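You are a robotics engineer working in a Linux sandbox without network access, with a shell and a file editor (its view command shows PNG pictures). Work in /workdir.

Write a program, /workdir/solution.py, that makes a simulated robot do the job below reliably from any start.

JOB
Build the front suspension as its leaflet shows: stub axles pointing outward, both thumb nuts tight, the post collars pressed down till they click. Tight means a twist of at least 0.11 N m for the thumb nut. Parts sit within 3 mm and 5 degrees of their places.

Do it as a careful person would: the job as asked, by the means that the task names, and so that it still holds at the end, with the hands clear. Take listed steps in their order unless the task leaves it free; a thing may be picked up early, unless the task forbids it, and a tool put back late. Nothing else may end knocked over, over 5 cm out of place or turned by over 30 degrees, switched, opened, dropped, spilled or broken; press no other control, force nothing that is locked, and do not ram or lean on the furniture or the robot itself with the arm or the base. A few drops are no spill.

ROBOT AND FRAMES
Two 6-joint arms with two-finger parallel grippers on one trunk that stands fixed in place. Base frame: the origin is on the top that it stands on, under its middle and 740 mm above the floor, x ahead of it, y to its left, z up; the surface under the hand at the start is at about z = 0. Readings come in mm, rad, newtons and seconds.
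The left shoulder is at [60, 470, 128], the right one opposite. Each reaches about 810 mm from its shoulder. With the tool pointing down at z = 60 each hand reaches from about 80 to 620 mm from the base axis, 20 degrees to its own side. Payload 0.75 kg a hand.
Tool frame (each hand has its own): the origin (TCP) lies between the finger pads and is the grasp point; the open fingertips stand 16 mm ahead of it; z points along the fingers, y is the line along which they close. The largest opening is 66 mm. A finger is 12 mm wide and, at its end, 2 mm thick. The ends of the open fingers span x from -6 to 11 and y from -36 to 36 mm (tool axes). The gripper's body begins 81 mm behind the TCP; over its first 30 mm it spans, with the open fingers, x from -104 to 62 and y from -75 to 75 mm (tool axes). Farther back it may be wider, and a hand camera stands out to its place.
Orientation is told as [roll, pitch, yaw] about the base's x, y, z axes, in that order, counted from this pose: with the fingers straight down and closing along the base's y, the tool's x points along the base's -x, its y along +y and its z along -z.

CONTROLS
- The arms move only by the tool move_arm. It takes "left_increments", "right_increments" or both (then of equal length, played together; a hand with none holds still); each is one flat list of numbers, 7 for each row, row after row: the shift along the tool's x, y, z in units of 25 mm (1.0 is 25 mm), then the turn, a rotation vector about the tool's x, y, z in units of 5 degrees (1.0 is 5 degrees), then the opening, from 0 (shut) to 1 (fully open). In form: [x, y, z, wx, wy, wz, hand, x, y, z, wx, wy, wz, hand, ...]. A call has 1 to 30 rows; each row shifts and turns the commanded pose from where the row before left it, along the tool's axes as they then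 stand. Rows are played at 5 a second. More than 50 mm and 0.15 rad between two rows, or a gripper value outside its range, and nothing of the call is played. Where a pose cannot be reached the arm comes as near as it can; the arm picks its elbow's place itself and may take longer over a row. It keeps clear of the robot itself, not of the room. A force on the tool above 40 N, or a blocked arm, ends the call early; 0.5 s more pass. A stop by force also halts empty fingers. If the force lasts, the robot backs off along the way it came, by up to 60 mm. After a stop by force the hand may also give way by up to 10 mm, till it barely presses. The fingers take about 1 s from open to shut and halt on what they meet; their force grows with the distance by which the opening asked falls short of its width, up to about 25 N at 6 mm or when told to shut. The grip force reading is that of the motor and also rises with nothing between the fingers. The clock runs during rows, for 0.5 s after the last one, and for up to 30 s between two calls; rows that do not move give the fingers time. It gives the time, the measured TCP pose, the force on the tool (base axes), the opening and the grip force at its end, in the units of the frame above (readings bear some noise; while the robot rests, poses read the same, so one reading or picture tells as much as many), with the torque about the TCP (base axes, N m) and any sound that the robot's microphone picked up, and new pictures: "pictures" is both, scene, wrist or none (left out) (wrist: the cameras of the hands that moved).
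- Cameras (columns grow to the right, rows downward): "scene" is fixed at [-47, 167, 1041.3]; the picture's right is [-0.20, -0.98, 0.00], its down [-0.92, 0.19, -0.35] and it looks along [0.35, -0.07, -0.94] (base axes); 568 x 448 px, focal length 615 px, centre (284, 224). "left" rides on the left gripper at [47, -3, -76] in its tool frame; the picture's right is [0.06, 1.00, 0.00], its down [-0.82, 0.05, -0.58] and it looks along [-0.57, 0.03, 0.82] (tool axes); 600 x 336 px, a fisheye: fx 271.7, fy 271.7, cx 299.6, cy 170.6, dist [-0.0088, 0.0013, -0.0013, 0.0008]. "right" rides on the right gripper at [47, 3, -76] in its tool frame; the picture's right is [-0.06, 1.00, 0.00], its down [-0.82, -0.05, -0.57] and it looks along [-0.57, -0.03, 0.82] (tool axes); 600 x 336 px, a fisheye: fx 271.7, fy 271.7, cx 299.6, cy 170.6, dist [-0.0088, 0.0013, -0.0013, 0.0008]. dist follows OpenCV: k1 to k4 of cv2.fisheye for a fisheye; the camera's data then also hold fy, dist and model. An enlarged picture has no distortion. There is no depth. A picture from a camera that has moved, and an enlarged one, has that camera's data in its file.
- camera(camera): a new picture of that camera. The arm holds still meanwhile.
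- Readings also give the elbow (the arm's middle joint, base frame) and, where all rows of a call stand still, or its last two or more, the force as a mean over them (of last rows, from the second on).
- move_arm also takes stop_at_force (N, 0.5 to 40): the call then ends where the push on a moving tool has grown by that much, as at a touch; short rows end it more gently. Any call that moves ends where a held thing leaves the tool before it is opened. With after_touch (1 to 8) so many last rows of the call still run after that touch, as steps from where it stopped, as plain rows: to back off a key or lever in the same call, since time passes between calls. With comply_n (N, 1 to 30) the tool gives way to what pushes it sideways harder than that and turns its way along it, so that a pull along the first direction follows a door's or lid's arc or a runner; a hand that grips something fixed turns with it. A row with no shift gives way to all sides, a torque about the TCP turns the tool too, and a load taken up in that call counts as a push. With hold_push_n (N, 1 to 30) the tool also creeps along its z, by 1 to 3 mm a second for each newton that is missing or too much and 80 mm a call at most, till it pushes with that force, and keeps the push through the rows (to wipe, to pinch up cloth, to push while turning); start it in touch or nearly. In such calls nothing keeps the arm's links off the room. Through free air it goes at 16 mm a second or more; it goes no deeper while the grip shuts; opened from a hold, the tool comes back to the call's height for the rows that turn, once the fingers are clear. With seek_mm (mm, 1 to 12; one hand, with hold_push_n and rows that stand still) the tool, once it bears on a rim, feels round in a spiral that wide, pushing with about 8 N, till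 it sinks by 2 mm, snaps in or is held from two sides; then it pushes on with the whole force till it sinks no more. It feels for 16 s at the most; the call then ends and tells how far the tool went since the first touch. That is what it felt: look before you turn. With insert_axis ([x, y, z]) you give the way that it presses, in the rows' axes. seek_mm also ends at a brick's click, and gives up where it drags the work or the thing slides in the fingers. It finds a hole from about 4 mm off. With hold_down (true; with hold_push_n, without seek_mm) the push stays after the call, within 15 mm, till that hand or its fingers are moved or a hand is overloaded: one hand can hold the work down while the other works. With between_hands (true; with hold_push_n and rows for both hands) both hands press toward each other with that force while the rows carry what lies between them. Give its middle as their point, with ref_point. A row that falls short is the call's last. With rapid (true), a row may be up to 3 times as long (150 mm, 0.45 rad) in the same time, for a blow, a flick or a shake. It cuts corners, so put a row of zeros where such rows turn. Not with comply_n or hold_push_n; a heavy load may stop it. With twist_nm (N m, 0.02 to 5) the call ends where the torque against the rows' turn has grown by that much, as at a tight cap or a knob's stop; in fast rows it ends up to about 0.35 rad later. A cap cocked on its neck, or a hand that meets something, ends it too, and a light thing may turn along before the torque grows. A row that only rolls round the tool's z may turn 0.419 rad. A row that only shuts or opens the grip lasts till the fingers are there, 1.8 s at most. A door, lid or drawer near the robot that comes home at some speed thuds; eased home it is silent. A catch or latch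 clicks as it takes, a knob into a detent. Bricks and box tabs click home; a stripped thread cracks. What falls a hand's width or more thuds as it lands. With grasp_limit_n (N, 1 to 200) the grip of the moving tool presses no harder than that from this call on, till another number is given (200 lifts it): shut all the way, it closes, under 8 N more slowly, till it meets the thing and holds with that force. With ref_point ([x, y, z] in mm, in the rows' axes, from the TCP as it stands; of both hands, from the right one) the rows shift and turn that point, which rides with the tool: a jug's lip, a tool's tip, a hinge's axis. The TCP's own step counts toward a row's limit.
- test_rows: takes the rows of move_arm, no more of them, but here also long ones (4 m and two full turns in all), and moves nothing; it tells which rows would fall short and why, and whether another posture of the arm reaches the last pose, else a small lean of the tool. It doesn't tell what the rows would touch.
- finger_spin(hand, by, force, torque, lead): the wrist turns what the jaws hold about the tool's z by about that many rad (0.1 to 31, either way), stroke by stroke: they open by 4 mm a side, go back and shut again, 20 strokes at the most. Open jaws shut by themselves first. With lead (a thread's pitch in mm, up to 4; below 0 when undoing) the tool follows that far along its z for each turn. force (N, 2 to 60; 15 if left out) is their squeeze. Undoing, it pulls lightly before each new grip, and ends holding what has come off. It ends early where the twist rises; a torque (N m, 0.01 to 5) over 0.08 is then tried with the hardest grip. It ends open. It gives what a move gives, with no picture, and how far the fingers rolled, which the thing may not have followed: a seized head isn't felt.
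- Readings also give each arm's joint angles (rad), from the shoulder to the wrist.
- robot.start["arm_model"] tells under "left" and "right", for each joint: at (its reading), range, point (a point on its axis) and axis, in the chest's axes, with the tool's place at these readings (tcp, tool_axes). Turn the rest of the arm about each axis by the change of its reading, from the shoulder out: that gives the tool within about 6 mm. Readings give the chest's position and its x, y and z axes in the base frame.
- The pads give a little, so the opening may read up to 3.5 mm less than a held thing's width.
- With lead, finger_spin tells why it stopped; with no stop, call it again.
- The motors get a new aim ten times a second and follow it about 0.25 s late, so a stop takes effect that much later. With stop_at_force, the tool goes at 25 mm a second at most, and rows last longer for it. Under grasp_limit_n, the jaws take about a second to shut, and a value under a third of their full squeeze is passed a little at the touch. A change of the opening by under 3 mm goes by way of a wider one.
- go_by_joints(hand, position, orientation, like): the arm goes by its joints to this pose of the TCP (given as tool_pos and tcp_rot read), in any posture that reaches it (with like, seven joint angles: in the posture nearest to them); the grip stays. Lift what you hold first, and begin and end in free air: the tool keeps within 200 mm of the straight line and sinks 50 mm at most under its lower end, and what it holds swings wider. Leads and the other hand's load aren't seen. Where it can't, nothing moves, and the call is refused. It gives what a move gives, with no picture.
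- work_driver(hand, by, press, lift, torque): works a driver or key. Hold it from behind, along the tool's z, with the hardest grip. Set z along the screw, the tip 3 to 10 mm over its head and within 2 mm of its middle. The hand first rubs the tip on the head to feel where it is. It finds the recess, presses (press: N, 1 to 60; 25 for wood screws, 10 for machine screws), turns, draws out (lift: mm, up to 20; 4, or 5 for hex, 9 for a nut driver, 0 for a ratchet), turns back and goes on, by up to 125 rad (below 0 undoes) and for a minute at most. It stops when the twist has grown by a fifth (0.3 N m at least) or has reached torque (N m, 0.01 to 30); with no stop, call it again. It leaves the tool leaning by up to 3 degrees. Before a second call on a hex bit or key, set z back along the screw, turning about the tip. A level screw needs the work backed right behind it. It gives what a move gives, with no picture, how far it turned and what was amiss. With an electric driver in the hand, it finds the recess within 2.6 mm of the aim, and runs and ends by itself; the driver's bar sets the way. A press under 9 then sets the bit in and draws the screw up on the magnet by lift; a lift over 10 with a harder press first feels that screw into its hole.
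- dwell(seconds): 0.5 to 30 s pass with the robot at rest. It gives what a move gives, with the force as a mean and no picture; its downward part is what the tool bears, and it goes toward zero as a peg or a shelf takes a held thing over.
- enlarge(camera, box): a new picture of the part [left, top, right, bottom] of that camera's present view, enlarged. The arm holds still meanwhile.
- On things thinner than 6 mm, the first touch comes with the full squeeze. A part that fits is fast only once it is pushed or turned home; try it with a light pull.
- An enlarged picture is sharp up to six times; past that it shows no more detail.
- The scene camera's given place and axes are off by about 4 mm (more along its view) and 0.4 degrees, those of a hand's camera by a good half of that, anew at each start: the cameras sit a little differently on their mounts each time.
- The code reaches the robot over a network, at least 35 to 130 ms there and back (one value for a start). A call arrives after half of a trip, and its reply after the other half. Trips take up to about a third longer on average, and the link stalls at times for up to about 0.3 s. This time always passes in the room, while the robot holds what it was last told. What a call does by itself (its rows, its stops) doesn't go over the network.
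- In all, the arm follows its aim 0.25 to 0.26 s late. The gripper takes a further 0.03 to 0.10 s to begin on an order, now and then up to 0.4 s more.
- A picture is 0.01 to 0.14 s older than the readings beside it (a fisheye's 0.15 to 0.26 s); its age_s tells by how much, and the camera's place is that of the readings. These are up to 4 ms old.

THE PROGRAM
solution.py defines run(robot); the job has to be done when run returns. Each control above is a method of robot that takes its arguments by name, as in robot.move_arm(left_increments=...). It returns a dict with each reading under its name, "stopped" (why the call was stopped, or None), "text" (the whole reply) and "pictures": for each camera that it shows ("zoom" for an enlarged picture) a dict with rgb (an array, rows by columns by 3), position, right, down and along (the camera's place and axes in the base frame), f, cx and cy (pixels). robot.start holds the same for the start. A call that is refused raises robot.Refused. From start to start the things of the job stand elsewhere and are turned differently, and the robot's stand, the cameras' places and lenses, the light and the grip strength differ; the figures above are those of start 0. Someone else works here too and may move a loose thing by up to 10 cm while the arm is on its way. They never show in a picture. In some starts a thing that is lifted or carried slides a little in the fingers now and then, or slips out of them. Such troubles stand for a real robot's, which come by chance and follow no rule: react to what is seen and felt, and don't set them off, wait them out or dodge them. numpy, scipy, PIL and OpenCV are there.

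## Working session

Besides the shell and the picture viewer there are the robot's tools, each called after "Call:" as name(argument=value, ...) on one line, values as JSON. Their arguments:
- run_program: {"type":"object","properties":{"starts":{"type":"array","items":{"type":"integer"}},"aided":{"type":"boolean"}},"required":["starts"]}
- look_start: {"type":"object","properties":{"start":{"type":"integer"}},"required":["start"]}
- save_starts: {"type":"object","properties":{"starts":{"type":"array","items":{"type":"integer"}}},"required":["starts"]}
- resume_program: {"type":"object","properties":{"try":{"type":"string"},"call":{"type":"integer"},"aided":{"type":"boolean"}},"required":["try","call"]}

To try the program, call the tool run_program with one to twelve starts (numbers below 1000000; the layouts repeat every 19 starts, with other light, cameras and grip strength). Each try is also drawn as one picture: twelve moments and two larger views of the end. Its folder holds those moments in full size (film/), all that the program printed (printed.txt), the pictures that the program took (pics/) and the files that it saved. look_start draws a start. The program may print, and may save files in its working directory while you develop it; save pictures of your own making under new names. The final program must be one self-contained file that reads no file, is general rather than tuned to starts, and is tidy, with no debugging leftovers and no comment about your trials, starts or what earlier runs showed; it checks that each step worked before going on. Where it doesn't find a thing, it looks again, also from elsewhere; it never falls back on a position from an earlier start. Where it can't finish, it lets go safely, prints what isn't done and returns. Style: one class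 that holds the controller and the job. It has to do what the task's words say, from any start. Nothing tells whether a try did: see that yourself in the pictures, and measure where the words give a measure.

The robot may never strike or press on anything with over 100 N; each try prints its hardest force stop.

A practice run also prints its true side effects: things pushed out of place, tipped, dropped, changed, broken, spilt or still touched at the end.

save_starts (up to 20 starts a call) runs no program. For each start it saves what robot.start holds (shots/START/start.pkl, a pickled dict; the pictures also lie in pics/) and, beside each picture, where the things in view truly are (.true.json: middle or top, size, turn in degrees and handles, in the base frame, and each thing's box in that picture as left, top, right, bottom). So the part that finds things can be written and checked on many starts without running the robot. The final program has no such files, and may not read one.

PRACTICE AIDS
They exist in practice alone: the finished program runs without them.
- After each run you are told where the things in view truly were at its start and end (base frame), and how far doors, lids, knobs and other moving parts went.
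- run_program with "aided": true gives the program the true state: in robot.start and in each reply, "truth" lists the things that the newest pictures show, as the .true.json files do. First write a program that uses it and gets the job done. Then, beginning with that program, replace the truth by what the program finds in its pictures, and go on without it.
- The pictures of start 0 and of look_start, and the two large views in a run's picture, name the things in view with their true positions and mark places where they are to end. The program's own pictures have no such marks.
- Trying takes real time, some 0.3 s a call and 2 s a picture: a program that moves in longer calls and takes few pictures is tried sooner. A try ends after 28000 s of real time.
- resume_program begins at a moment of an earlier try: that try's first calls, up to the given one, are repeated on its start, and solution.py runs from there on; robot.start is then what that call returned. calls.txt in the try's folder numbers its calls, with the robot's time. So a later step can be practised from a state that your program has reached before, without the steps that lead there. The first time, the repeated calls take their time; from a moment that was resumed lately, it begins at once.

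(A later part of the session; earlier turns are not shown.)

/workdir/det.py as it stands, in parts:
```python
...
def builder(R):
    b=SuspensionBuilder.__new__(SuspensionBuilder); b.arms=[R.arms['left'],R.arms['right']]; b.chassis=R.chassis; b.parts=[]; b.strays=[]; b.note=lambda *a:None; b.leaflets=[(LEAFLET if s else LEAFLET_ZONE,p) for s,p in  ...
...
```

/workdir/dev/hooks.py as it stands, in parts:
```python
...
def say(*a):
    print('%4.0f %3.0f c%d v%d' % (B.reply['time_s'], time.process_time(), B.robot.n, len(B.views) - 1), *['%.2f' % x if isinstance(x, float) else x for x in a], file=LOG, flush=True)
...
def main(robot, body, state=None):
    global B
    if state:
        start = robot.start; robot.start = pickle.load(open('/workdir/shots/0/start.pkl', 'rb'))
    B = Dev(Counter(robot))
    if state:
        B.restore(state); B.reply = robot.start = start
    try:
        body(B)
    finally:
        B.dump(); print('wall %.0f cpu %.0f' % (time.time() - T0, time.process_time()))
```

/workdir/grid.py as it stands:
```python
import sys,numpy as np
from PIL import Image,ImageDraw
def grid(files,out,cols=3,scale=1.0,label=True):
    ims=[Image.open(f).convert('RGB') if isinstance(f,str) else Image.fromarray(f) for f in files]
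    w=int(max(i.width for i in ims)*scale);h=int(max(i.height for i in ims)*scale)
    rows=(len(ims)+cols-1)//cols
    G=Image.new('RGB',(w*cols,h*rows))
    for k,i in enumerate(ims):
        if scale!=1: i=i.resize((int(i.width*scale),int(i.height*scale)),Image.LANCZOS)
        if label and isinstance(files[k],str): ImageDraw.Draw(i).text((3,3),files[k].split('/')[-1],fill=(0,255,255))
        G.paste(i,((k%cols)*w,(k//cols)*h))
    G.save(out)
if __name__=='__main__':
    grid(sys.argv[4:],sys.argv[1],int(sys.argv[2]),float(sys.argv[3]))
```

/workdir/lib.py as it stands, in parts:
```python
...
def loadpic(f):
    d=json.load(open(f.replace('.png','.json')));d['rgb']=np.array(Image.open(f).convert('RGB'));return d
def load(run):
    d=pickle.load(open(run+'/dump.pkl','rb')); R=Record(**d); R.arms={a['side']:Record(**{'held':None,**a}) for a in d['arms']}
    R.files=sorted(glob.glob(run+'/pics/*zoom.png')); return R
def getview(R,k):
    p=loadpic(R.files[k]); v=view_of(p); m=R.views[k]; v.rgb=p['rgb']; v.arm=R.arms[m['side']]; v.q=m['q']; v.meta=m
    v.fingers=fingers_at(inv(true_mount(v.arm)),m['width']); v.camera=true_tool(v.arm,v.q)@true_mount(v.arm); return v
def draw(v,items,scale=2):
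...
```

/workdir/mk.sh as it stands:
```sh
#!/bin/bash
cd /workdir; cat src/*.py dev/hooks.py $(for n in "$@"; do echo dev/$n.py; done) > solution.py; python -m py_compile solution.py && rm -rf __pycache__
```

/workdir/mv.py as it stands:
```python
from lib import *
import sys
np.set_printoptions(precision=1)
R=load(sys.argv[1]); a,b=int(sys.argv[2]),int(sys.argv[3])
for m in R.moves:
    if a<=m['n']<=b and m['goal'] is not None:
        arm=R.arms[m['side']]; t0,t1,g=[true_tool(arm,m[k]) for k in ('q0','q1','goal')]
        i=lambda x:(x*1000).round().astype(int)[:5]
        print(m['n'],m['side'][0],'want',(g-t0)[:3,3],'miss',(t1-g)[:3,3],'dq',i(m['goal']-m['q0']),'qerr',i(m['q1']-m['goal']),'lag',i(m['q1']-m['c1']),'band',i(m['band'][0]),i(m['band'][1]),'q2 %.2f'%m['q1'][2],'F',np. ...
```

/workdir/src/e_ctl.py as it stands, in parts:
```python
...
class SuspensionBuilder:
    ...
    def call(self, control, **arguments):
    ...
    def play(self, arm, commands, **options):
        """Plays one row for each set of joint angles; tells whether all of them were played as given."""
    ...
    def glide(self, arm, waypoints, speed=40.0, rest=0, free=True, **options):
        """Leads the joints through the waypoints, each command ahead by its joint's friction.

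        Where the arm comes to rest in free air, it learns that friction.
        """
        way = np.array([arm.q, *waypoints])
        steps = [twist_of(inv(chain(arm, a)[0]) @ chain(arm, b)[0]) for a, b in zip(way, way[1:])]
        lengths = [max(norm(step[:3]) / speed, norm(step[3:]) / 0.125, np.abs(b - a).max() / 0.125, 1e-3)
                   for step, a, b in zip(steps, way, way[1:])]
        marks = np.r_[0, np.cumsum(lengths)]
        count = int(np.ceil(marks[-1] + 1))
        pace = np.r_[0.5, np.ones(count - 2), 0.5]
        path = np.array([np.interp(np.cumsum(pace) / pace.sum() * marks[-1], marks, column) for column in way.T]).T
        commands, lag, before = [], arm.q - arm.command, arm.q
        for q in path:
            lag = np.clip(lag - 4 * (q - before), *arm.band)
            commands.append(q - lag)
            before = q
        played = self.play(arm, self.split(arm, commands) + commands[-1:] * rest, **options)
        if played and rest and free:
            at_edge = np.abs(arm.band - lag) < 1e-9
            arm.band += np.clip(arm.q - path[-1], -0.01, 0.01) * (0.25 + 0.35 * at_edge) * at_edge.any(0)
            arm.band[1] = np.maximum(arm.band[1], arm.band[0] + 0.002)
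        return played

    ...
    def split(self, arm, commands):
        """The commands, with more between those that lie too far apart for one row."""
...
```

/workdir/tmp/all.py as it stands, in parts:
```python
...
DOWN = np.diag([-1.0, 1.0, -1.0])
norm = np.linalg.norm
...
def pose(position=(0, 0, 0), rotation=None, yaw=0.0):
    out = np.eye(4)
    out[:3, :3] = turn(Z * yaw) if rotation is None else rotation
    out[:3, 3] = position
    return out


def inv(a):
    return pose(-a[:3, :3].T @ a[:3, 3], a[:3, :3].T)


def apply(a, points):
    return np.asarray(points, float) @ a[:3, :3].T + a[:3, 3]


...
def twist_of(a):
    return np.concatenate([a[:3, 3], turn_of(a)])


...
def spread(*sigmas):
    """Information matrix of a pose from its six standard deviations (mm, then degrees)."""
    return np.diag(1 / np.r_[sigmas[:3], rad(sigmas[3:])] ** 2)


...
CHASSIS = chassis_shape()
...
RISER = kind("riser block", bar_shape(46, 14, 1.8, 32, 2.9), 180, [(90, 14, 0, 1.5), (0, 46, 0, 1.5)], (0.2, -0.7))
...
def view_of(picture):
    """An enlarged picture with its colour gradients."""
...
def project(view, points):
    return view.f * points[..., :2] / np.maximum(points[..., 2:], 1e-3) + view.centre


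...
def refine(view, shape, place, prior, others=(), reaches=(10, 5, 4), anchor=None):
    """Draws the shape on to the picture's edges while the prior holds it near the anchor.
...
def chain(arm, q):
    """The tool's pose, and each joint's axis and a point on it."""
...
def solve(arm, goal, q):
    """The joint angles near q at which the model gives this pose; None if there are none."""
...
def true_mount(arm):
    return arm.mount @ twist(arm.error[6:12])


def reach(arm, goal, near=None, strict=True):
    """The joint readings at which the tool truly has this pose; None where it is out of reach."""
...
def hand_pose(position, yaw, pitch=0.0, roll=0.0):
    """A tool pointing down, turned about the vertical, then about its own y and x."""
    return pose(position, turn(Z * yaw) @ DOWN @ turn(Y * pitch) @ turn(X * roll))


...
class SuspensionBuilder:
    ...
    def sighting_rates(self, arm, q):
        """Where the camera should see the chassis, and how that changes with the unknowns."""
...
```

```bash
cd /workdir; export OMP_NUM_THREADS=1; cat > t1.py <<'E'
from lib import *
import re
for run in sorted(glob.glob('runs/022*')):
    R=load(run); log=open(run+'/log.txt').read()
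    for side in ('left','right'):
        st=[int(x) for x in re.findall(r' c(\d+) v\S+ STOP.*\(%s hand'%side,log)]; first=st[0] if st else 9999
        out=[]
        for sel in (lambda n:n<first, lambda n:n>first):
            M=[m for m in R.moves if m['side']==side and sel(m['n']) and m['o'].get('rest') and m['o'].get('free',True)]
            if len(M)<8: continue
            L=np.array([(m['q1']-m['c1'])*1000 for m in M])
            out.append('%3d mean %s sd %s'%(len(M),L.mean(0).round().astype(int),L.std(0).round().astype(int)))
        print(run[-2:],side[0],' | '.join(out))
E
python t1.py; head -5 runs/022_start55/calls.txt | cut -c1-300
```

```text
38 l 145 mean [-2  7 -2 -2  2  3] sd [ 3 20 10  7  7  6] |  69 mean [ 2  1  1 -4 -1 10] sd [ 3 18  8 10  5  8]
38 r  30 mean [ 0 11 -3 -4  2  2] sd [ 3 19  9  7  6  4]
39 l  52 mean [-2  4  1  3  0 -3] sd [ 4 18 10  6  6  5]
39 r  23 mean [-1 -2  6  0 -3  1] sd [ 4 15  7  7  6  4]
42 l 135 mean [-1  2  7  2 -4 -1] sd [ 5 17  9  9  6 10] |  59 mean [ 2  9 -5 -2  3  9] sd [ 4 22 15  9  8  9]
42 r  88 mean [ 0  8  5 -3 -3 -2] sd [ 4 19 10  6  7  5]
45 l  76 mean [-1  7 -1  5  5  0] sd [ 5 18 13  9  8  6] | 152 mean [-12  26 -22  16  19  -3] sd [11 21 25 13 17 12]
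45 r  71 mean [-1  3  5 -1 -1 -2] sd [ 5 22 12  8  8 10] | 285 mean [ 1  0  2 -3 -3  4] sd [ 5 21 14  8  9  9]
46 l  72 mean [  3  20   1 -17  -1   7] sd [ 3 19  8  4  5  6]
46 r 122 mean [  3  13   5 -12  -5   6] sd [ 4 20  8  6  6  6] |  18 mean [ 1 -5 -2 -1  0 -1] sd [ 3 27  6  5  5  7]
49 l 121 mean [ 0  5 -7  2  6 -1] sd [ 3 17 11  7  7  6]
49 r  45 mean [ 1  2  6 -2 -4  3] sd [ 4 20  8  6  6  5]
50 l 107 mean [-1  4  3 -2 -2  0] sd [ 3 16  8  7  5  7] |  52 mean [ 1  6 -6  0  2  7] sd [ 2 19 10  9  6  6]
50 r 106 mean [ 1  8  6  0 -3  0] sd [ 4 20 14  7  8  5]
52 l 211 mean [-3 12 -6  3  4  0] sd [ 3 22 14  6  8  5] |  59 mean [-1 10 -5 -4  4  9] sd [ 3 19 13  7  7  6]
52 r  87 mean [ 1 16 -9 -3  7  0] sd [ 3 21 19  5 10  5]
55 l  21 mean [  4  18   1 -15   3   2] sd [ 4 20 14  4  8  5] |  29 mean [ 0  4  1 -3  1 -1] sd [ 3 19 10  7  7  4]
55 r  19 mean [  2  13   1 -10   1   5] sd [ 4 17 11  6  7  5]
56 l 110 mean [ 1  4  3 -4 -3  2] sd [ 4 17 10  7  6  6] |  31 mean [ -6 -15  19  16 -10  -3] sd [ 8 14 10  4  6  6]
56 r 113 mean [ 4 11 -1 -7  2  5] sd [ 4 21 12  6  7  7]
1 1.6 s move_arm
2 5.1 s move_arm
3 5.2 s enlarge
4 16.6 s move_arm
5 16.6 s enlarge
```

```bash
cd /workdir; python - <<'E'
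s=open('src/e_ctl.py').read()
a='''        way = np.array([arm.q, *waypoints])
'''
assert a in s
s=s.replace(a,'''        way = np.array([arm.q, *(waypoints or [arm.q])])
''')
open('src/e_ctl.py','w').write(s)
E
cat > dev/x_gbj.py <<'E'
def body(b):
    def lags(arm, tag):
        L = []
        q0 = reach(arm, hand_pose((330, 200 * np.sign(arm.points[1, 1]), 200), 0))
        for k in range(3):
            qq = q0 + np.array([[0, 0, 0, 0, 0, 0], [.3, .3, -.6, 0, .3, 0], [-.5, -.3, .5, 0, -.2, 0]])[k] * [np.sign(arm.points[1, 1]) * -arm.axes[0, 2], 1, 1, 1, 1, 1]
            out = []
            for sgn in (1, -1):
                n = int(np.abs(qq - sgn * 0.1 - arm.command).max() / 0.06) + 1
                b.play(arm, list(np.linspace(arm.command, qq - sgn * 0.1, n + 1)[1:]) + list(np.linspace(qq - sgn * 0.1, qq, 5)) + [qq] * 2)
                out.append((arm.q - arm.command) * 1000)
            say(tag, arm.side, 'mid', np.mean(out, 0).round(), 'half', ((out[1] - out[0]) / 2).round())
    for arm in b.arms:
        r = b.reply; say('start', r[arm.side + '_tool_pos'], r[arm.side + '_tcp_rot'])
    for arm in b.arms[:1]:
        lags(arm, 'before')
        r = b.reply; p, o = r[arm.side + '_tool_pos'], r[arm.side + '_tcp_rot']
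        r = b.call('go_by_joints', hand=arm.side, position=list(p), orientation=list(o), like=list(r[arm.side + '_joint angles']))
        say('gbj', p, o, r[arm.side + '_tool_pos'], r[arm.side + '_tcp_rot'], r['stopped'], r['text'].split('\n')[0][:200])
        arm.aim = pose(p, Rotation.from_euler("xyz", o).as_matrix() @ DOWN); arm.command = solve(arm, arm.aim, arm.q)
        b.play(arm, [arm.command] * 3); r = b.reply; say('zero', r[arm.side + '_tool_pos'], r[arm.side + '_tcp_rot'])
        lags(arm, 'after')
def run(robot): main(robot, body)
E
./mk.sh x_gbj
```

```text
(no output)
```

Call:
run_program(starts=[55,46,38])

```text
start 55: the program crashed; ended at 5 s after 2 calls; force stops 0; side effects: none; picture: runs/023_start55/film.png
truly, at the start (base frame, mm): riser block middle [292.0, -101.0, 4.0], turned -30.0 degrees; lower wishbone middle [302.0, 179.0, 23.0], turned 18.0 degrees; left steering block middle [161.0, 298.0, 9.0], turned 106.0 degrees; kingpin spring middle [255.0, 102.0, 6.0], turned 5.0 degrees; upper wishbone middle [378.0, 321.0, 4.0], turned 100.0 degrees; riser block middle [142.0, -146.0, 4.0], turned 89.0 degrees; lower wishbone middle [174.0, -289.0, 23.0], turned -175.0 degrees; right steering block middle [396.0, -131.0, 9.0], turned -83.0 degrees; kingpin spring middle [548.0, -241.0, 6.0], turned -148.0 degrees; upper wishbone middle [387.0, -246.0, 4.0], turned -114.0 degrees; cross brace middle [264.0, -182.0, 4.0], turned 162.0 degrees; foam bumper middle [475.0, 401.0, 11.0], turned -60.0 degrees; bumper plate middle [475.0, -343.0, 4.0], turned 43.0 degrees; thumb nut middle [151.0, 34.0, 6.0], turned 158.0 degrees; post collar middle [187.0, 92.0, 5.0], turned -68.0 degrees; thumb nut middle [342.0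, -131.0, 6.0], turned -61.0 degrees
truly, at the end (base frame, mm): riser block middle [292.0, -101.0, 4.0], turned -30.0 degrees; lower wishbone middle [302.0, 179.0, 23.0], turned 18.0 degrees; left steering block middle [161.0, 298.0, 9.0], turned 106.0 degrees; kingpin spring middle [255.0, 102.0, 6.0], turned 5.0 degrees; upper wishbone middle [378.0, 321.0, 4.0], turned 100.0 degrees; riser block middle [142.0, -146.0, 4.0], turned 89.0 degrees; lower wishbone middle [174.0, -289.0, 23.0], turned -175.0 degrees; right steering block middle [396.0, -131.0, 9.0], turned -83.0 degrees; kingpin spring middle [548.0, -241.0, 6.0], turned -148.0 degrees; upper wishbone middle [387.0, -246.0, 4.0], turned -114.0 degrees; cross brace middle [264.0, -182.0, 4.0], turned 162.0 degrees; foam bumper middle [475.0, 401.0, 11.0], turned -60.0 degrees; bumper plate middle [475.0, -343.0, 4.0], turned 43.0 degrees; thumb nut middle [151.0, 34.0, 6.0], turned 158.0 degrees; post collar middle [187.0, 92.0, 5.0], turned -68.0 degrees; thumb nut middle [342.0, -131.0, 6.0], turned -61.0 degrees
wall 4 cpu 1
Traceback (most recent call last):
  File "solution.py", line 1561, in run
    def run(robot): main(robot, body)
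                    ~~~~^^^^^^^^^^^^^
  File "solution.py", line 1536, in main
    body(B)
    ~~~~^^^
  File "solution.py", line 1554, in body
    lags(arm, 'before')
    ~~~~^^^^^^^^^^^^^^^
  File "solution.py", line 1548, in lags
    b.play(arm, list(np.linspace(arm.command, qq - sgn * 0.1, n + 1)[1:]) + list(np.linspace(qq - sgn * 0.1, qq, 5)) + [qq] * 2)
    ~~~~~~^^^^^^^^^^^^^^^^^^^^^^^^^^^^^^^^^^^^^^^^^^^^^^^^^^^^^^^^^^^^^^^^^^^^^^^^^^^^^^^^^^^^^^^^^^^^^^^^^^^^^^^^^^^^^^^^^^^^^^
  File "solution.py", line 747, in play
    reply = self.call("move_arm", **{arm.side + "_increments": [float(v) for v in rows]}, **options)
  File "solution.py", line 1492, in call
    r = super().call(control, **a)
  File "solution.py", line 728, in call
    self.reply = getattr(self.robot, control)(**arguments)
                 ~~~~~~~~~~~~~~~~~~~~~~~~~~~~^^^^^^^^^^^^^
  File "solution.py", line 1476, in f
    return getattr(self.r, name)(**a)
           ~~~~~~~~~~~~~~~~~~~~~^^^^^
Refused: row 1 steps farther than a row can; nothing moved

start 46: the program crashed; ended at 5 s after 2 calls; force stops 0; side effects: none; picture: runs/023_start46/film.png
truly, at the start (base frame, mm): riser block middle [234.0, 173.0, 4.0], turned 5.0 degrees; lower wishbone middle [-29.0, 125.0, 23.0], turned -174.0 degrees; left steering block middle [291.0, 119.0, 9.0], turned -26.0 degrees; kingpin spring middle [184.0, 187.0, 6.0], turned -129.0 degrees; upper wishbone middle [209.0, 279.0, 4.0], turned 70.0 degrees; riser block middle [17.0, -240.0, 4.0], turned -171.0 degrees; lower wishbone middle [147.0, -310.0, 23.0], turned -123.0 degrees; right steering block middle [183.0, -190.0, 9.0], turned -175.0 degrees; kingpin spring middle [162.0, -90.0, 6.0], turned -179.0 degrees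; upper wishbone middle [324.0, -184.0, 4.0], turned -100.0 degrees; cross brace middle [257.0, -88.0, 4.0], turned -171.0 degrees; foam bumper middle [327.0, 386.0, 11.0], turned -79.0 degrees; bumper plate middle [452.0, -248.0, 4.0], turned -14.0 degrees; post collar middle [179.0, 104.0, 5.0], turned -120.0 degrees; thumb nut middle [245.0, -276.0, 6.0], turned 156.0 degrees; post collar middle [103.0, -57.0, 5.0], turned -113.0 degrees
truly, at the end (base frame, mm): riser block middle [234.0, 173.0, 4.0], turned 5.0 degrees; lower wishbone middle [-29.0, 125.0, 23.0], turned -174.0 degrees; left steering block middle [291.0, 119.0, 9.0], turned -26.0 degrees; kingpin spring middle [184.0, 187.0, 6.0], turned -129.0 degrees; upper wishbone middle [209.0, 279.0, 4.0], turned 70.0 degrees; riser block middle [17.0, -240.0, 4.0], turned -171.0 degrees; lower wishbone middle [147.0, -310.0, 23.0], turned -123.0 degrees; right steering block middle [183.0, -190.0, 9.0], turned -175.0 degrees; kingpin spring middle [162.0, -90.0, 6.0], turned -179.0 degrees; upper wishbone middle [324.0, -184.0, 4.0], turned -100.0 degrees; cross brace middle [257.0, -88.0, 4.0], turned -171.0 degrees; foam bumper middle [327.0, 386.0, 11.0], turned -79.0 degrees; bumper plate middle [452.0, -248.0, 4.0], turned -14.0 degrees; post collar middle [179.0, 104.0, 5.0], turned -120.0 degrees; thumb nut middle [245.0, -276.0, 6.0], turned 156.0 degrees; post collar middle [103.0, -57.0, 5.0], turned -113.0 degrees
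wall 4 cpu 1
Traceback (most recent call last):
  File "solution.py", line 1561, in run
    def run(robot): main(robot, body)
                    ~~~~^^^^^^^^^^^^^
  File "solution.py", line 1536, in main
    body(B)
    ~~~~^^^
  File "solution.py", line 1554, in body
    lags(arm, 'before')
    ~~~~^^^^^^^^^^^^^^^
  File "solution.py", line 1548, in lags
    b.play(arm, list(np.linspace(arm.command, qq - sgn * 0.1, n + 1)[1:]) + list(np.linspace(qq - sgn * 0.1, qq, 5)) + [qq] * 2)
    ~~~~~~^^^^^^^^^^^^^^^^^^^^^^^^^^^^^^^^^^^^^^^^^^^^^^^^^^^^^^^^^^^^^^^^^^^^^^^^^^^^^^^^^^^^^^^^^^^^^^^^^^^^^^^^^^^^^^^^^^^^^^
  File "solution.py", line 747, in play
    reply = self.call("move_arm", **{arm.side + "_increments": [float(v) for v in rows]}, **options)
  File "solution.py", line 1492, in call
    r = super().call(control, **a)
  File "solution.py", line 728, in call
    self.reply = getattr(self.robot, control)(**arguments)
                 ~~~~~~~~~~~~~~~~~~~~~~~~~~~~^^^^^^^^^^^^^
  File "solution.py", line 1476, in f
    return getattr(self.r, name)(**a)
           ~~~~~~~~~~~~~~~~~~~~~^^^^^
Refused: row 1 steps farther than a row can; nothing moved

start 38: the program crashed; ended at 4 s after 2 calls; force stops 0; side effects: none; picture: runs/023_start38/film.png
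truly, at the start (base frame, mm): riser block middle [455.0, -25.0, 4.0], turned -156.0 degrees; lower wishbone middle [97.0, 193.0, 23.0], turned -140.0 degrees; left steering block middle [449.0, 202.0, 9.0], turned -7.0 degrees; kingpin spring middle [272.0, 158.0, 6.0], turned 146.0 degrees; upper wishbone middle [241.0, 309.0, 4.0], turned 114.0 degrees; riser block middle [167.0, 46.0, 4.0], turned 73.0 degrees; lower wishbone middle [147.0, -146.0, 23.0], turned 80.0 degrees; right steering block middle [376.0, 252.0, 9.0], turned -177.0 degrees; kingpin spring middle [225.0, -118.0, 6.0], turned 126.0 degrees; upper wishbone middle [301.0, -81.0, 4.0], turned -94.0 degrees; cross brace middle [382.0, -6.0, 4.0], turned 152.0 degrees; foam bumper middle [364.0, 453.0, 11.0], turned -143.0 degrees; bumper plate middle [447.0, -138.0, 4.0], turned 63.0 degrees; thumb nut middle [311.0, 254.0, 6.0], turned 179.0 degrees; post collar middle [233.0, 127.0, 5.0], turned 0.0 degrees; thumb nut middle [213.0, -5.0, 6.0], turned -18.0 degrees
truly, at the end (base frame, mm): riser block middle [455.0, -25.0, 4.0], turned -156.0 degrees; lower wishbone middle [97.0, 193.0, 23.0], turned -140.0 degrees; left steering block middle [449.0, 202.0, 9.0], turned -7.0 degrees; kingpin spring middle [272.0, 158.0, 6.0], turned 146.0 degrees; upper wishbone middle [241.0, 309.0, 4.0], turned 114.0 degrees; riser block middle [167.0, 46.0, 4.0], turned 73.0 degrees; lower wishbone middle [147.0, -146.0, 23.0], turned 80.0 degrees; right steering block middle [376.0, 252.0, 9.0], turned -177.0 degrees; kingpin spring middle [225.0, -118.0, 6.0], turned 126.0 degrees; upper wishbone middle [301.0, -81.0, 4.0], turned -94.0 degrees; cross brace middle [382.0, -6.0, 4.0], turned 152.0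 degrees; foam bumper middle [364.0, 453.0, 11.0], turned -143.0 degrees; bumper plate middle [447.0, -138.0, 4.0], turned 63.0 degrees; thumb nut middle [311.0, 254.0, 6.0], turned 179.0 degrees; post collar middle [233.0, 127.0, 5.0], turned 0.0 degrees; thumb nut middle [213.0, -5.0, 6.0], turned -18.0 degrees
wall 4 cpu 1
Traceback (most recent call last):
  File "solution.py", line 1561, in run
    def run(robot): main(robot, body)
                    ~~~~^^^^^^^^^^^^^
  File "solution.py", line 1536, in main
    body(B)
    ~~~~^^^
  File "solution.py", line 1554, in body
    lags(arm, 'before')
    ~~~~^^^^^^^^^^^^^^^
  File "solution.py", line 1548, in lags
    b.play(arm, list(np.linspace(arm.command, qq - sgn * 0.1, n + 1)[1:]) + list(np.linspace(qq - sgn * 0.1, qq, 5)) + [qq] * 2)
    ~~~~~~^^^^^^^^^^^^^^^^^^^^^^^^^^^^^^^^^^^^^^^^^^^^^^^^^^^^^^^^^^^^^^^^^^^^^^^^^^^^^^^^^^^^^^^^^^^^^^^^^^^^^^^^^^^^^^^^^^^^^^
  File "solution.py", line 747, in play
    reply = self.call("move_arm", **{arm.side + "_increments": [float(v) for v in rows]}, **options)
  File "solution.py", line 1492, in call
    r = super().call(control, **a)
  File "solution.py", line 728, in call
    self.reply = getattr(self.robot, control)(**arguments)
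                 ~~~~~~~~~~~~~~~~~~~~~~~~~~~~^^^^^^^^^^^^^
  File "solution.py", line 1476, in f
    return getattr(self.r, name)(**a)
           ~~~~~~~~~~~~~~~~~~~~~^^^^^
Refused: row 1 steps farther than a row can; nothing moved
```

```bash
cd /workdir; cat runs/023*/log.txt | cut -c1-260
```

```text
   0   1 c0 v-1 start [335.5, 114.2, 251.1] [0.012, 0.007, 0.0]
   0   1 c0 v-1 start [306.0, -178.6, 251.8] [-0.011, 0.005, 0.002]
   0   1 c0 v-1 start [396.4, 469.6, 248.2] [0.002, 0.009, 0.002]
   0   1 c0 v-1 start [386.1, -329.2, 252.8] [-0.002, 0.01, 0.002]
   0   1 c0 v-1 start [396.6, 470.0, 248.8] [0.002, 0.009, 0.003]
   0   1 c0 v-1 start [395.8, -368.5, 252.5] [-0.005, 0.007, 0.0]
```

```bash
cd /workdir; sed -i 's/b.play(arm, list(np.linspace(arm.command, qq - sgn \* 0.1, n + 1)\[1:\]) + list(np.linspace(qq - sgn \* 0.1, qq, 5)) + \[qq\] \* 2)/b.play(arm, b.split(arm, list(np.linspace(arm.command, qq - sgn * 0.1, n + 1)[1:]) + list(np.linspace(qq - sgn * 0.1, qq, 5))) + [qq] * 2)/' dev/x_gbj.py; sed -i 's/B.dump(); print/B.dump(); print/; s/^    finally:/    except Exception:\n        import traceback; print("CRASH", traceback.format_exc().replace("\\n", " | ")[-500:]); say("CRASH", traceback.format_exc())\n    finally:/' dev/hooks.py; ./mk.sh x_gbj; grep -c split dev/x_gbj.py
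```

```text
2
```

Call:
run_program(starts=[55])

```text
start 55: the program ran to its end; ended at 47 s after 14 calls; force stops 0; side effects: none; picture: runs/024_start55/film.png
truly, at the start (base frame, mm): riser block middle [292.0, -101.0, 4.0], turned -30.0 degrees; lower wishbone middle [302.0, 179.0, 23.0], turned 18.0 degrees; left steering block middle [161.0, 298.0, 9.0], turned 106.0 degrees; kingpin spring middle [255.0, 102.0, 6.0], turned 5.0 degrees; upper wishbone middle [378.0, 321.0, 4.0], turned 100.0 degrees; riser block middle [142.0, -146.0, 4.0], turned 89.0 degrees; lower wishbone middle [174.0, -289.0, 23.0], turned -175.0 degrees; right steering block middle [396.0, -131.0, 9.0], turned -83.0 degrees; kingpin spring middle [548.0, -241.0, 6.0], turned -148.0 degrees; upper wishbone middle [387.0, -246.0, 4.0], turned -114.0 degrees; cross brace middle [264.0, -182.0, 4.0], turned 162.0 degrees; foam bumper middle [475.0, 401.0, 11.0], turned -60.0 degrees; bumper plate middle [475.0, -343.0, 4.0], turned 43.0 degrees; thumb nut middle [151.0, 34.0, 6.0], turned 158.0 degrees; post collar middle [187.0, 92.0, 5.0], turned -68.0 degrees; thumb nut middle [342.0, -131.0, 6.0], turned -61.0 degrees
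truly, at the end (base frame, mm): riser block middle [292.0, -101.0, 4.0], turned -30.0 degrees; lower wishbone middle [302.0, 179.0, 23.0], turned 18.0 degrees; left steering block middle [161.0, 298.0, 9.0], turned 106.0 degrees; kingpin spring middle [255.0, 102.0, 6.0], turned 5.0 degrees; upper wishbone middle [378.0, 321.0, 4.0], turned 100.0 degrees; riser block middle [142.0, -146.0, 4.0], turned 89.0 degrees; lower wishbone middle [174.0, -289.0, 23.0], turned -175.0 degrees; right steering block middle [396.0, -131.0, 9.0], turned -83.0 degrees; kingpin spring middle [548.0, -241.0, 6.0], turned -148.0 degrees; upper wishbone middle [387.0, -246.0, 4.0], turned -114.0 degrees; cross brace middle [264.0, -182.0, 4.0], turned 162.0 degrees; foam bumper middle [475.0, 401.0, 11.0], turned -60.0 degrees; bumper plate middle [475.0, -343.0, 4.0], turned 43.0 degrees; thumb nut middle [151.0, 34.0, 6.0], turned 158.0 degrees; post collar middle [187.0, 92.0, 5.0], turned -68.0 degrees; thumb nut middle [342.0, -131.0, 6.0], turned -61.0 degrees
wall 46 cpu 1
```

```bash
cd /workdir; cat runs/024*/log.txt | cut -c1-260
```

```text
   0   1 c0 v-1 start [396.6, 470.0, 248.8] [0.002, 0.009, 0.003]
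   0   1 c0 v-1 start [395.8, -368.5, 252.5] [-0.005, 0.007, 0.0]
   7   1 c2 v-1 before left mid [  7.   9.   4. -14.  -2.   5.] half [ 1. 19.  2.  3.  5.  2.]
  14   1 c4 v-1 before left mid [  9.  15.   7. -15.  -2.   6.] half [ 3. 18.  6.  1.  4.  5.]
  23   1 c6 v-1 before left mid [ 5.  2.  3. -8. -2.  7.] half [ 4. 13.  8.  2. -1.  7.]
  23   1 c7 v-1 gbj [326.7, 390.3, 144.9] [0.021, 0.012, 0.503] [327.1, 390.3, 145.0] [0.019, 0.011, 0.503] None time_s: 23.4
  25   1 c8 v-1 zero [326.9, 390.4, 144.7] [0.021, 0.012, 0.503]
  32   1 c10 v-1 after left mid [ 1. 15. 10. -0.  2.  2.] half [ 2. 13. 10.  3.  1.  2.]
  39   1 c12 v-1 after left mid [-0. 23. 10.  2. -3.  1.] half [ 0. 18.  6.  4.  3.  2.]
  47   1 c14 v-1 after left mid [-3. 15.  6.  1. -2. -2.] half [ 1.  9. 10.  2.  1.  4.]
```

```bash
cd /workdir; export OMP_NUM_THREADS=1; cat > t1.py <<'E'
from det import *
from grid import grid
R=load('runs/022_start39'); ims=[]
v=getview(R,48); cam=v.camera; me=v.meta
oth=v.fingers+[(RISER.shape,inv(true_mount(v.arm))@me['grip'])]
f=refine(v,CHASSIS,inv(cam)@R.chassis,spread(.6,.6,.5,.2,.2,.25),oth,(10,6,4,4))
ims.append(draw(v,[(CHASSIS,inv(cam)@R.chassis,oth),(CHASSIS,f.place,oth)],1)); print(v.q,v.f,v.size,cam[:3,3])
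v=getview(R,51); cam=v.camera
f=refine(v,CHASSIS,inv(cam)@R.chassis,spread(2,2,2,1,1,1),v.fingers,(24,16,10,6,4,4)); print(f.quality,twist_of(inv(R.chassis)@cam@f.place)*[1,1,1,57,57,57])
ims.append(draw(v,[(CHASSIS,inv(cam)@R.chassis,v.fingers)],1))
grid(ims,'tmp/g.png',2,1.0)
b=builder(R)
for s,q,p,w in R.sight:
    print(s[0],q.round(2),twist_of(inv(b.sighting_rates(R.arms[s],q)[0])@p)*[1,1,1,57,57,57])
E
python t1.py
```

```text
[0.92 0.74 0.8  0.02 1.64 0.92] 614.7 [600 600] [336.17  28.07 193.99]
0.7076763165860859 [ 0.85  0.65  0.24  0.08 -0.37  0.21]
l [0.99 0.3  0.9  0.   1.94 0.01] [-0.33 -0.26 -0.63 -0.01  0.6  -0.27]
l [ 0.91  0.22  1.66  0.1   0.76 -2.55] [ 0.11  0.15  0.06  0.06  0.03 -0.02]
l [ 0.51  0.32  1.41  0.56  1.31 -2.09] [-0.07 -0.08 -0.19  0.1  -0.1  -0.01]
l [ 1.24  0.72  0.85 -0.51  1.73 -0.63] [-0.15  0.01 -0.06 -0.02 -0.04  0.02]
l [0.85 0.35 1.44 0.35 1.18 0.54] [ 0.24  0.3  -0.21  0.03 -0.09  0.05]
l [0.82 0.9  0.44 0.42 1.89 1.51] [-0.12 -0.28  0.35 -0.09  0.08  0.04]
l [ 1.44  0.34  1.36 -0.5   1.32  2.07] [-0.03  0.04  0.1  -0.   -0.    0.03]
r [0.75 0.83 0.66 0.54 1.76 0.68] [ 0.03 -0.17 -0.    0.04  0.   -0.04]
r [ 1.19  0.36  1.45 -0.5   1.04 -1.28] [-0.    0.01  0.05  0.05  0.07  0.03]
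r [ 0.55  0.35  1.33  0.53  1.28 -2.06] [-0.02 -0.09 -0.12 -0.12 -0.08  0.04]
r [ 1.27  0.83  0.67 -0.53  1.76 -0.67] [-0.06 -0.03 -0.05 -0.03 -0.   -0.  ]
r [ 1.41  0.16  1.64 -0.55  1.2   0.64] [ 0.05  0.34  0.04  0.05 -0.06  0.05]
r [ 1.07  0.34  1.45 -0.03  0.97  1.65] [-0.15 -0.06  0.01 -0.05  0.11 -0.05]
```

View /workdir/tmp/g.png

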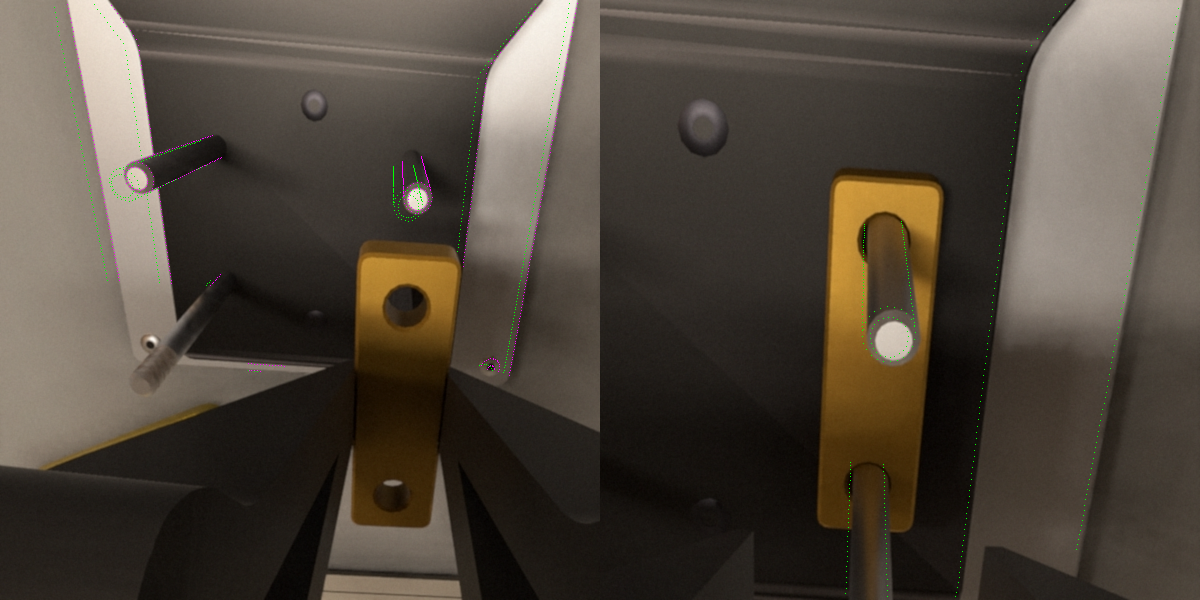

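```bash
cd /workdir; export OMP_NUM_THREADS=1; cat > t1.py <<'E'
from det import *
import json
for run in sorted(glob.glob('runs/022*')):
    R=load(run); out=[]
    for k,m in enumerate(R.views):
        p=json.load(open(R.files[k].replace('.png','.json'))); arm=R.arms[m['side']]
        d=(chain(arm,m['q'])[0]@arm.mount)[:3,3]-p['position']; out.append(norm(d))
        if run.endswith('39') and k in (47,48,49): print(k,d,{a:b for a,b in p.items() if a in('age_s','time_s')})
    out=np.array(out); print(run[-2:],len(out),'median %.2f'%np.median(out),[(k,round(float(x),1)) for k,x in enumerate(out) if x>0.5][:12])
E
python t1.py; sed -n 114,118p runs/022_start39/calls.txt; python mv.py runs/022_start39 115 118
```

```text
38 121 median 0.47 [(1, 0.9), (2, 0.6), (5, 0.9), (6, 1.0), (8, 0.6), (9, 2.1), (10, 2.3), (11, 2.3), (12, 1.1), (13, 0.7), (14, 0.8), (15, 1.3)]
47 [ 0.23  0.45 -0.22] {'age_s': 0.219}
48 [-0.13  0.47  0.16] {'age_s': 0.22}
49 [-0.05  0.19  0.17] {'age_s': 0.232}
39 55 median 0.63 [(1, 0.7), (2, 0.8), (3, 0.9), (4, 0.7), (7, 0.7), (9, 1.5), (10, 1.3), (11, 1.3), (12, 0.7), (15, 0.9), (16, 0.7), (17, 0.6)]
42 140 median 0.44 [(5, 0.7), (6, 0.9), (8, 0.7), (9, 1.4), (10, 1.5), (11, 1.3), (12, 1.2), (14, 0.6), (15, 0.9), (16, 1.2), (20, 0.7), (21, 1.2)]
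45 522 median 292.18 [(1, 0.7), (2, 0.8), (3, 0.7), (5, 0.9), (6, 0.6), (9, 1.8), (10, 1.8), (11, 1.7), (12, 1.2), (13, 1.0), (15, 1.2), (16, 0.7)]
46 106 median 0.68 [(0, 0.7), (1, 1.3), (2, 0.6), (3, 0.6), (5, 0.8), (8, 0.9), (9, 0.9), (10, 0.7), (11, 1.6), (12, 1.6), (13, 1.5), (15, 0.8)]
49 93 median 0.51 [(1, 0.9), (2, 0.5), (3, 0.9), (5, 0.9), (6, 0.7), (7, 0.5), (8, 0.6), (9, 1.4), (10, 0.7), (11, 0.6), (12, 0.8), (14, 0.7)]
50 123 median 0.50 [(2, 0.5), (8, 0.8), (9, 2.0), (10, 2.0), (11, 2.4), (12, 2.0), (13, 1.9), (14, 0.6), (15, 1.5), (16, 1.4), (17, 0.6), (20, 1.0)]
52 152 median 0.65 [(0, 0.6), (1, 1.3), (2, 0.9), (3, 0.5), (4, 0.8), (5, 0.8), (6, 0.6), (7, 0.8), (9, 1.2), (10, 1.0), (11, 1.3), (12, 1.2)]
55 45 median 0.43 [(1, 0.5), (2, 0.6), (7, 0.7), (8, 0.7), (9, 1.5), (10, 1.2), (11, 0.8), (12, 1.6), (13, 1.4), (15, 1.2), (16, 0.7), (19, 0.7)]
56 137 median 0.49 [(1, 0.5), (2, 0.7), (5, 0.6), (8, 1.1), (9, 0.7), (10, 1.0), (11, 1.3), (12, 1.0), (13, 1.2), (14, 1.1), (16, 1.0), (17, 1.0)]
114 299.1 s enlarge
115 302.6 s move_arm
116 302.7 s enlarge
117 304.4 s move_arm
118 304.4 s enlarge
115 l want [212.8  12.4  83.4] miss [-1.5 -0.2 -3.1] dq [-395  243 -712    1  460] qerr [-1  5  1 10  3] lag [ 0 -3 -1  4  3] band [-1 -9 -2 -7 -4] [ 1 21 12  5  0] q2 0.80 F [-11.   14.4  -4.4]
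117 l want [-9.5  2.2 -2.2] miss [ 1.  -0.3 -4.3] dq [ 17 -42  82 -13 -42] qerr [-2  8  0  2 -5] lag [-3 30 -1  7 -3] band [-2 -5 -2 -7 -4] [ 0 22 12  5  2] q2 0.89 F [ 12.5 -15.9   2.1]
```

```bash
cd /workdir; cat > solution.py <<'E'
def run(robot):
    r = robot.start; print(r['time_s'], r['left_tool_pos'], r['left_tcp_rot'])
    for k in range(3):
        e = robot.enlarge(camera='left', box=[180, 0, 440, 260]); p = e['pictures']['zoom']; print([k for k in e], e.get('time_s'), p['position'], p['along'], p.get('age_s'))
    r = robot.dwell(seconds=1); print(r['time_s'], r['left_tool_pos'], r['left_tcp_rot'])
    e = robot.enlarge(camera='left', box=[180, 0, 440, 260]); p = e['pictures']['zoom']; print(e.get('time_s'), p['position'], p['along'])
E
```

```text
(no output)
```

Call:
resume_program(try="022_start39", call=115)

```text
start 39: the program ran to its end; ended at 305 s after 5 calls; force stops 0; side effects: fs riser1 is still touched; picture: runs/025_start39/film.png
truly, at the start (base frame, mm): riser block middle [461.0, 72.0, 4.0], turned -92.0 degrees; lower wishbone middle [383.0, 167.0, 23.0], turned -116.0 degrees; left steering block middle [174.0, 99.0, 9.0], turned 27.0 degrees; kingpin spring middle [350.0, 357.0, 6.0], turned -80.0 degrees; upper wishbone middle [269.0, 225.0, 4.0], turned 73.0 degrees; riser block middle [165.0, 20.0, 4.0], turned 65.0 degrees; lower wishbone middle [91.0, -141.0, 23.0], turned -38.0 degrees; right steering block middle [368.0, -159.0, 9.0], turned -44.0 degrees; kingpin spring middle [279.0, -68.0, 6.0], turned 45.0 degrees; upper wishbone middle [217.0, -172.0, 4.0], turned -117.0 degrees; cross brace middle [397.0, -327.0, 4.0], turned -57.0 degrees; foam bumper middle [530.0, 319.0, 11.0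], turned 16.0 degrees; bumper plate middle [457.0, -60.0, 4.0], turned -65.0 degrees; thumb nut middle [226.0, 39.0, 6.0], turned -109.0 degrees; post collar middle [278.0, 136.0, 5.0], turned -107.0 degrees; thumb nut middle [180.0, -94.0, 6.0], turned -98.0 degrees
truly, at the end (base frame, mm): riser block middle [461.0, 72.0, 4.0], turned -92.0 degrees; lower wishbone middle [383.0, 167.0, 23.0], turned -116.0 degrees; left steering block middle [174.0, 99.0, 9.0], turned 27.0 degrees; kingpin spring middle [350.0, 357.0, 6.0], turned -80.0 degrees; upper wishbone middle [269.0, 225.0, 4.0], turned 73.0 degrees; riser block middle [376.0, 34.0, 103.0], turned 90.0 degrees; lower wishbone middle [91.0, -141.0, 23.0], turned -38.0 degrees; right steering block middle [368.0, -159.0, 9.0], turned -44.0 degrees; kingpin spring middle [279.0, -68.0, 6.0], turned 45.0 degrees; upper wishbone middle [217.0, -172.0, 4.0], turned -117.0 degrees; cross brace middle [397.0, -327.0, 4.0], turned -57.0 degrees; foam bumper middle [530.0, 319.0, 11.0], turned 16.0 degrees; bumper plate middle [457.0, -60.0, 4.0], turned -65.0 degrees; thumb nut middle [226.0, 39.0, 6.0], turned -109.0 degrees; post collar middle [278.0, 136.0, 5.0], turned -107.0 degrees; thumb nut middle [180.0, -94.0, 6.0], turned -98.0 degrees
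302.6 [381.4, 38.7, 117.5] [0.024, 0.038, -0.002]
['stopped', 'text', '1.79 times; it has an f, cx and cy of its own', 'pictures'] None [337.2  34.2 195.1] [ 0.543   0.0537 -0.8381] 0.243
['stopped', 'text', '1.79 times; it has an f, cx and cy of its own', 'pictures'] None [337.2  34.2 195. ] [ 0.5428  0.054  -0.8382] 0.243
['stopped', 'text', '1.79 times; it has an f, cx and cy of its own', 'pictures'] None [337.2  34.2 195. ] [ 0.5428  0.054  -0.8382] 0.244
304.4 [381.6, 38.7, 117.3] [0.026, 0.039, -0.002]
None [337.4  34.1 195.2] [ 0.5431  0.0537 -0.838 ]
```

```bash
cd /workdir; python - <<'E'
import cv2,glob,numpy as np
F=sorted(glob.glob('runs/025*/pics/*zoom.png'))[-4:]; I=[cv2.imread(f,0).astype(np.float32)[50:330] for f in F]
for a in I: print(cv2.phaseCorrelate(cv2.GaussianBlur(a,(0,0),1),cv2.GaussianBlur(I[-1],(0,0),1),cv2.createHanningWindow(a.shape[::-1],cv2.CV_32F)))
E
```

```text
((-0.02308644234875601, -0.04964598995252345), 0.3052489600358186)
((-1.529054679057083, 0.7629278086076567), 0.8299108238573427)
((0.24322224363686473, -0.7257252942397372), 0.9411756360089337)
((0.0, -3.5491609651217004e-09), 0.9952034907870823)
```

```bash
cd /workdir; export OMP_NUM_THREADS=1; cat > t1.py <<'E'
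from det import *
R=load('runs/022_start39'); v0=getview(R,48); cam=v0.camera; me=v0.meta
oth=v0.fingers+[(RISER.shape,inv(true_mount(v0.arm))@me['grip'])]
for f in sorted(glob.glob('runs/025*/pics/*zoom.png'))[-4:]:
    v=view_of(loadpic(f)); ft=refine(v,CHASSIS,inv(cam)@R.chassis,spread(2,2,2,1,1,1),oth,(14,10,6,4,4))
    print(f,round(ft.quality,2),twist_of(inv(R.chassis)@cam@ft.place)*[1,1,1,57,57,57], project(v,apply(ft.place,(-16,24,79))))
E
python t1.py; tail -6 runs/025*/calls.txt
```

```text
runs/025_start39/pics/145_zoom.png 0.83 [-1.79  3.07 -3.62  0.64  0.41  0.09] [290.53 166.38]
runs/025_start39/pics/146_zoom.png 0.87 [-0.24  1.11 -0.54  0.15 -0.05  0.08] [284.72 172.63]
runs/025_start39/pics/147_zoom.png 0.87 [ 0.37  0.39  0.64 -0.04 -0.27  0.08] [282.63 174.87]
runs/025_start39/pics/149_zoom.png 0.88 [ 0.11  0.42  0.67 -0.05 -0.26  0.07] [283.02 173.68]
115 302.6 s move_arm
116 302.6 s enlarge
117 302.8 s enlarge
118 302.9 s enlarge
119 304.4 s dwell
120 304.5 s enlarge
```

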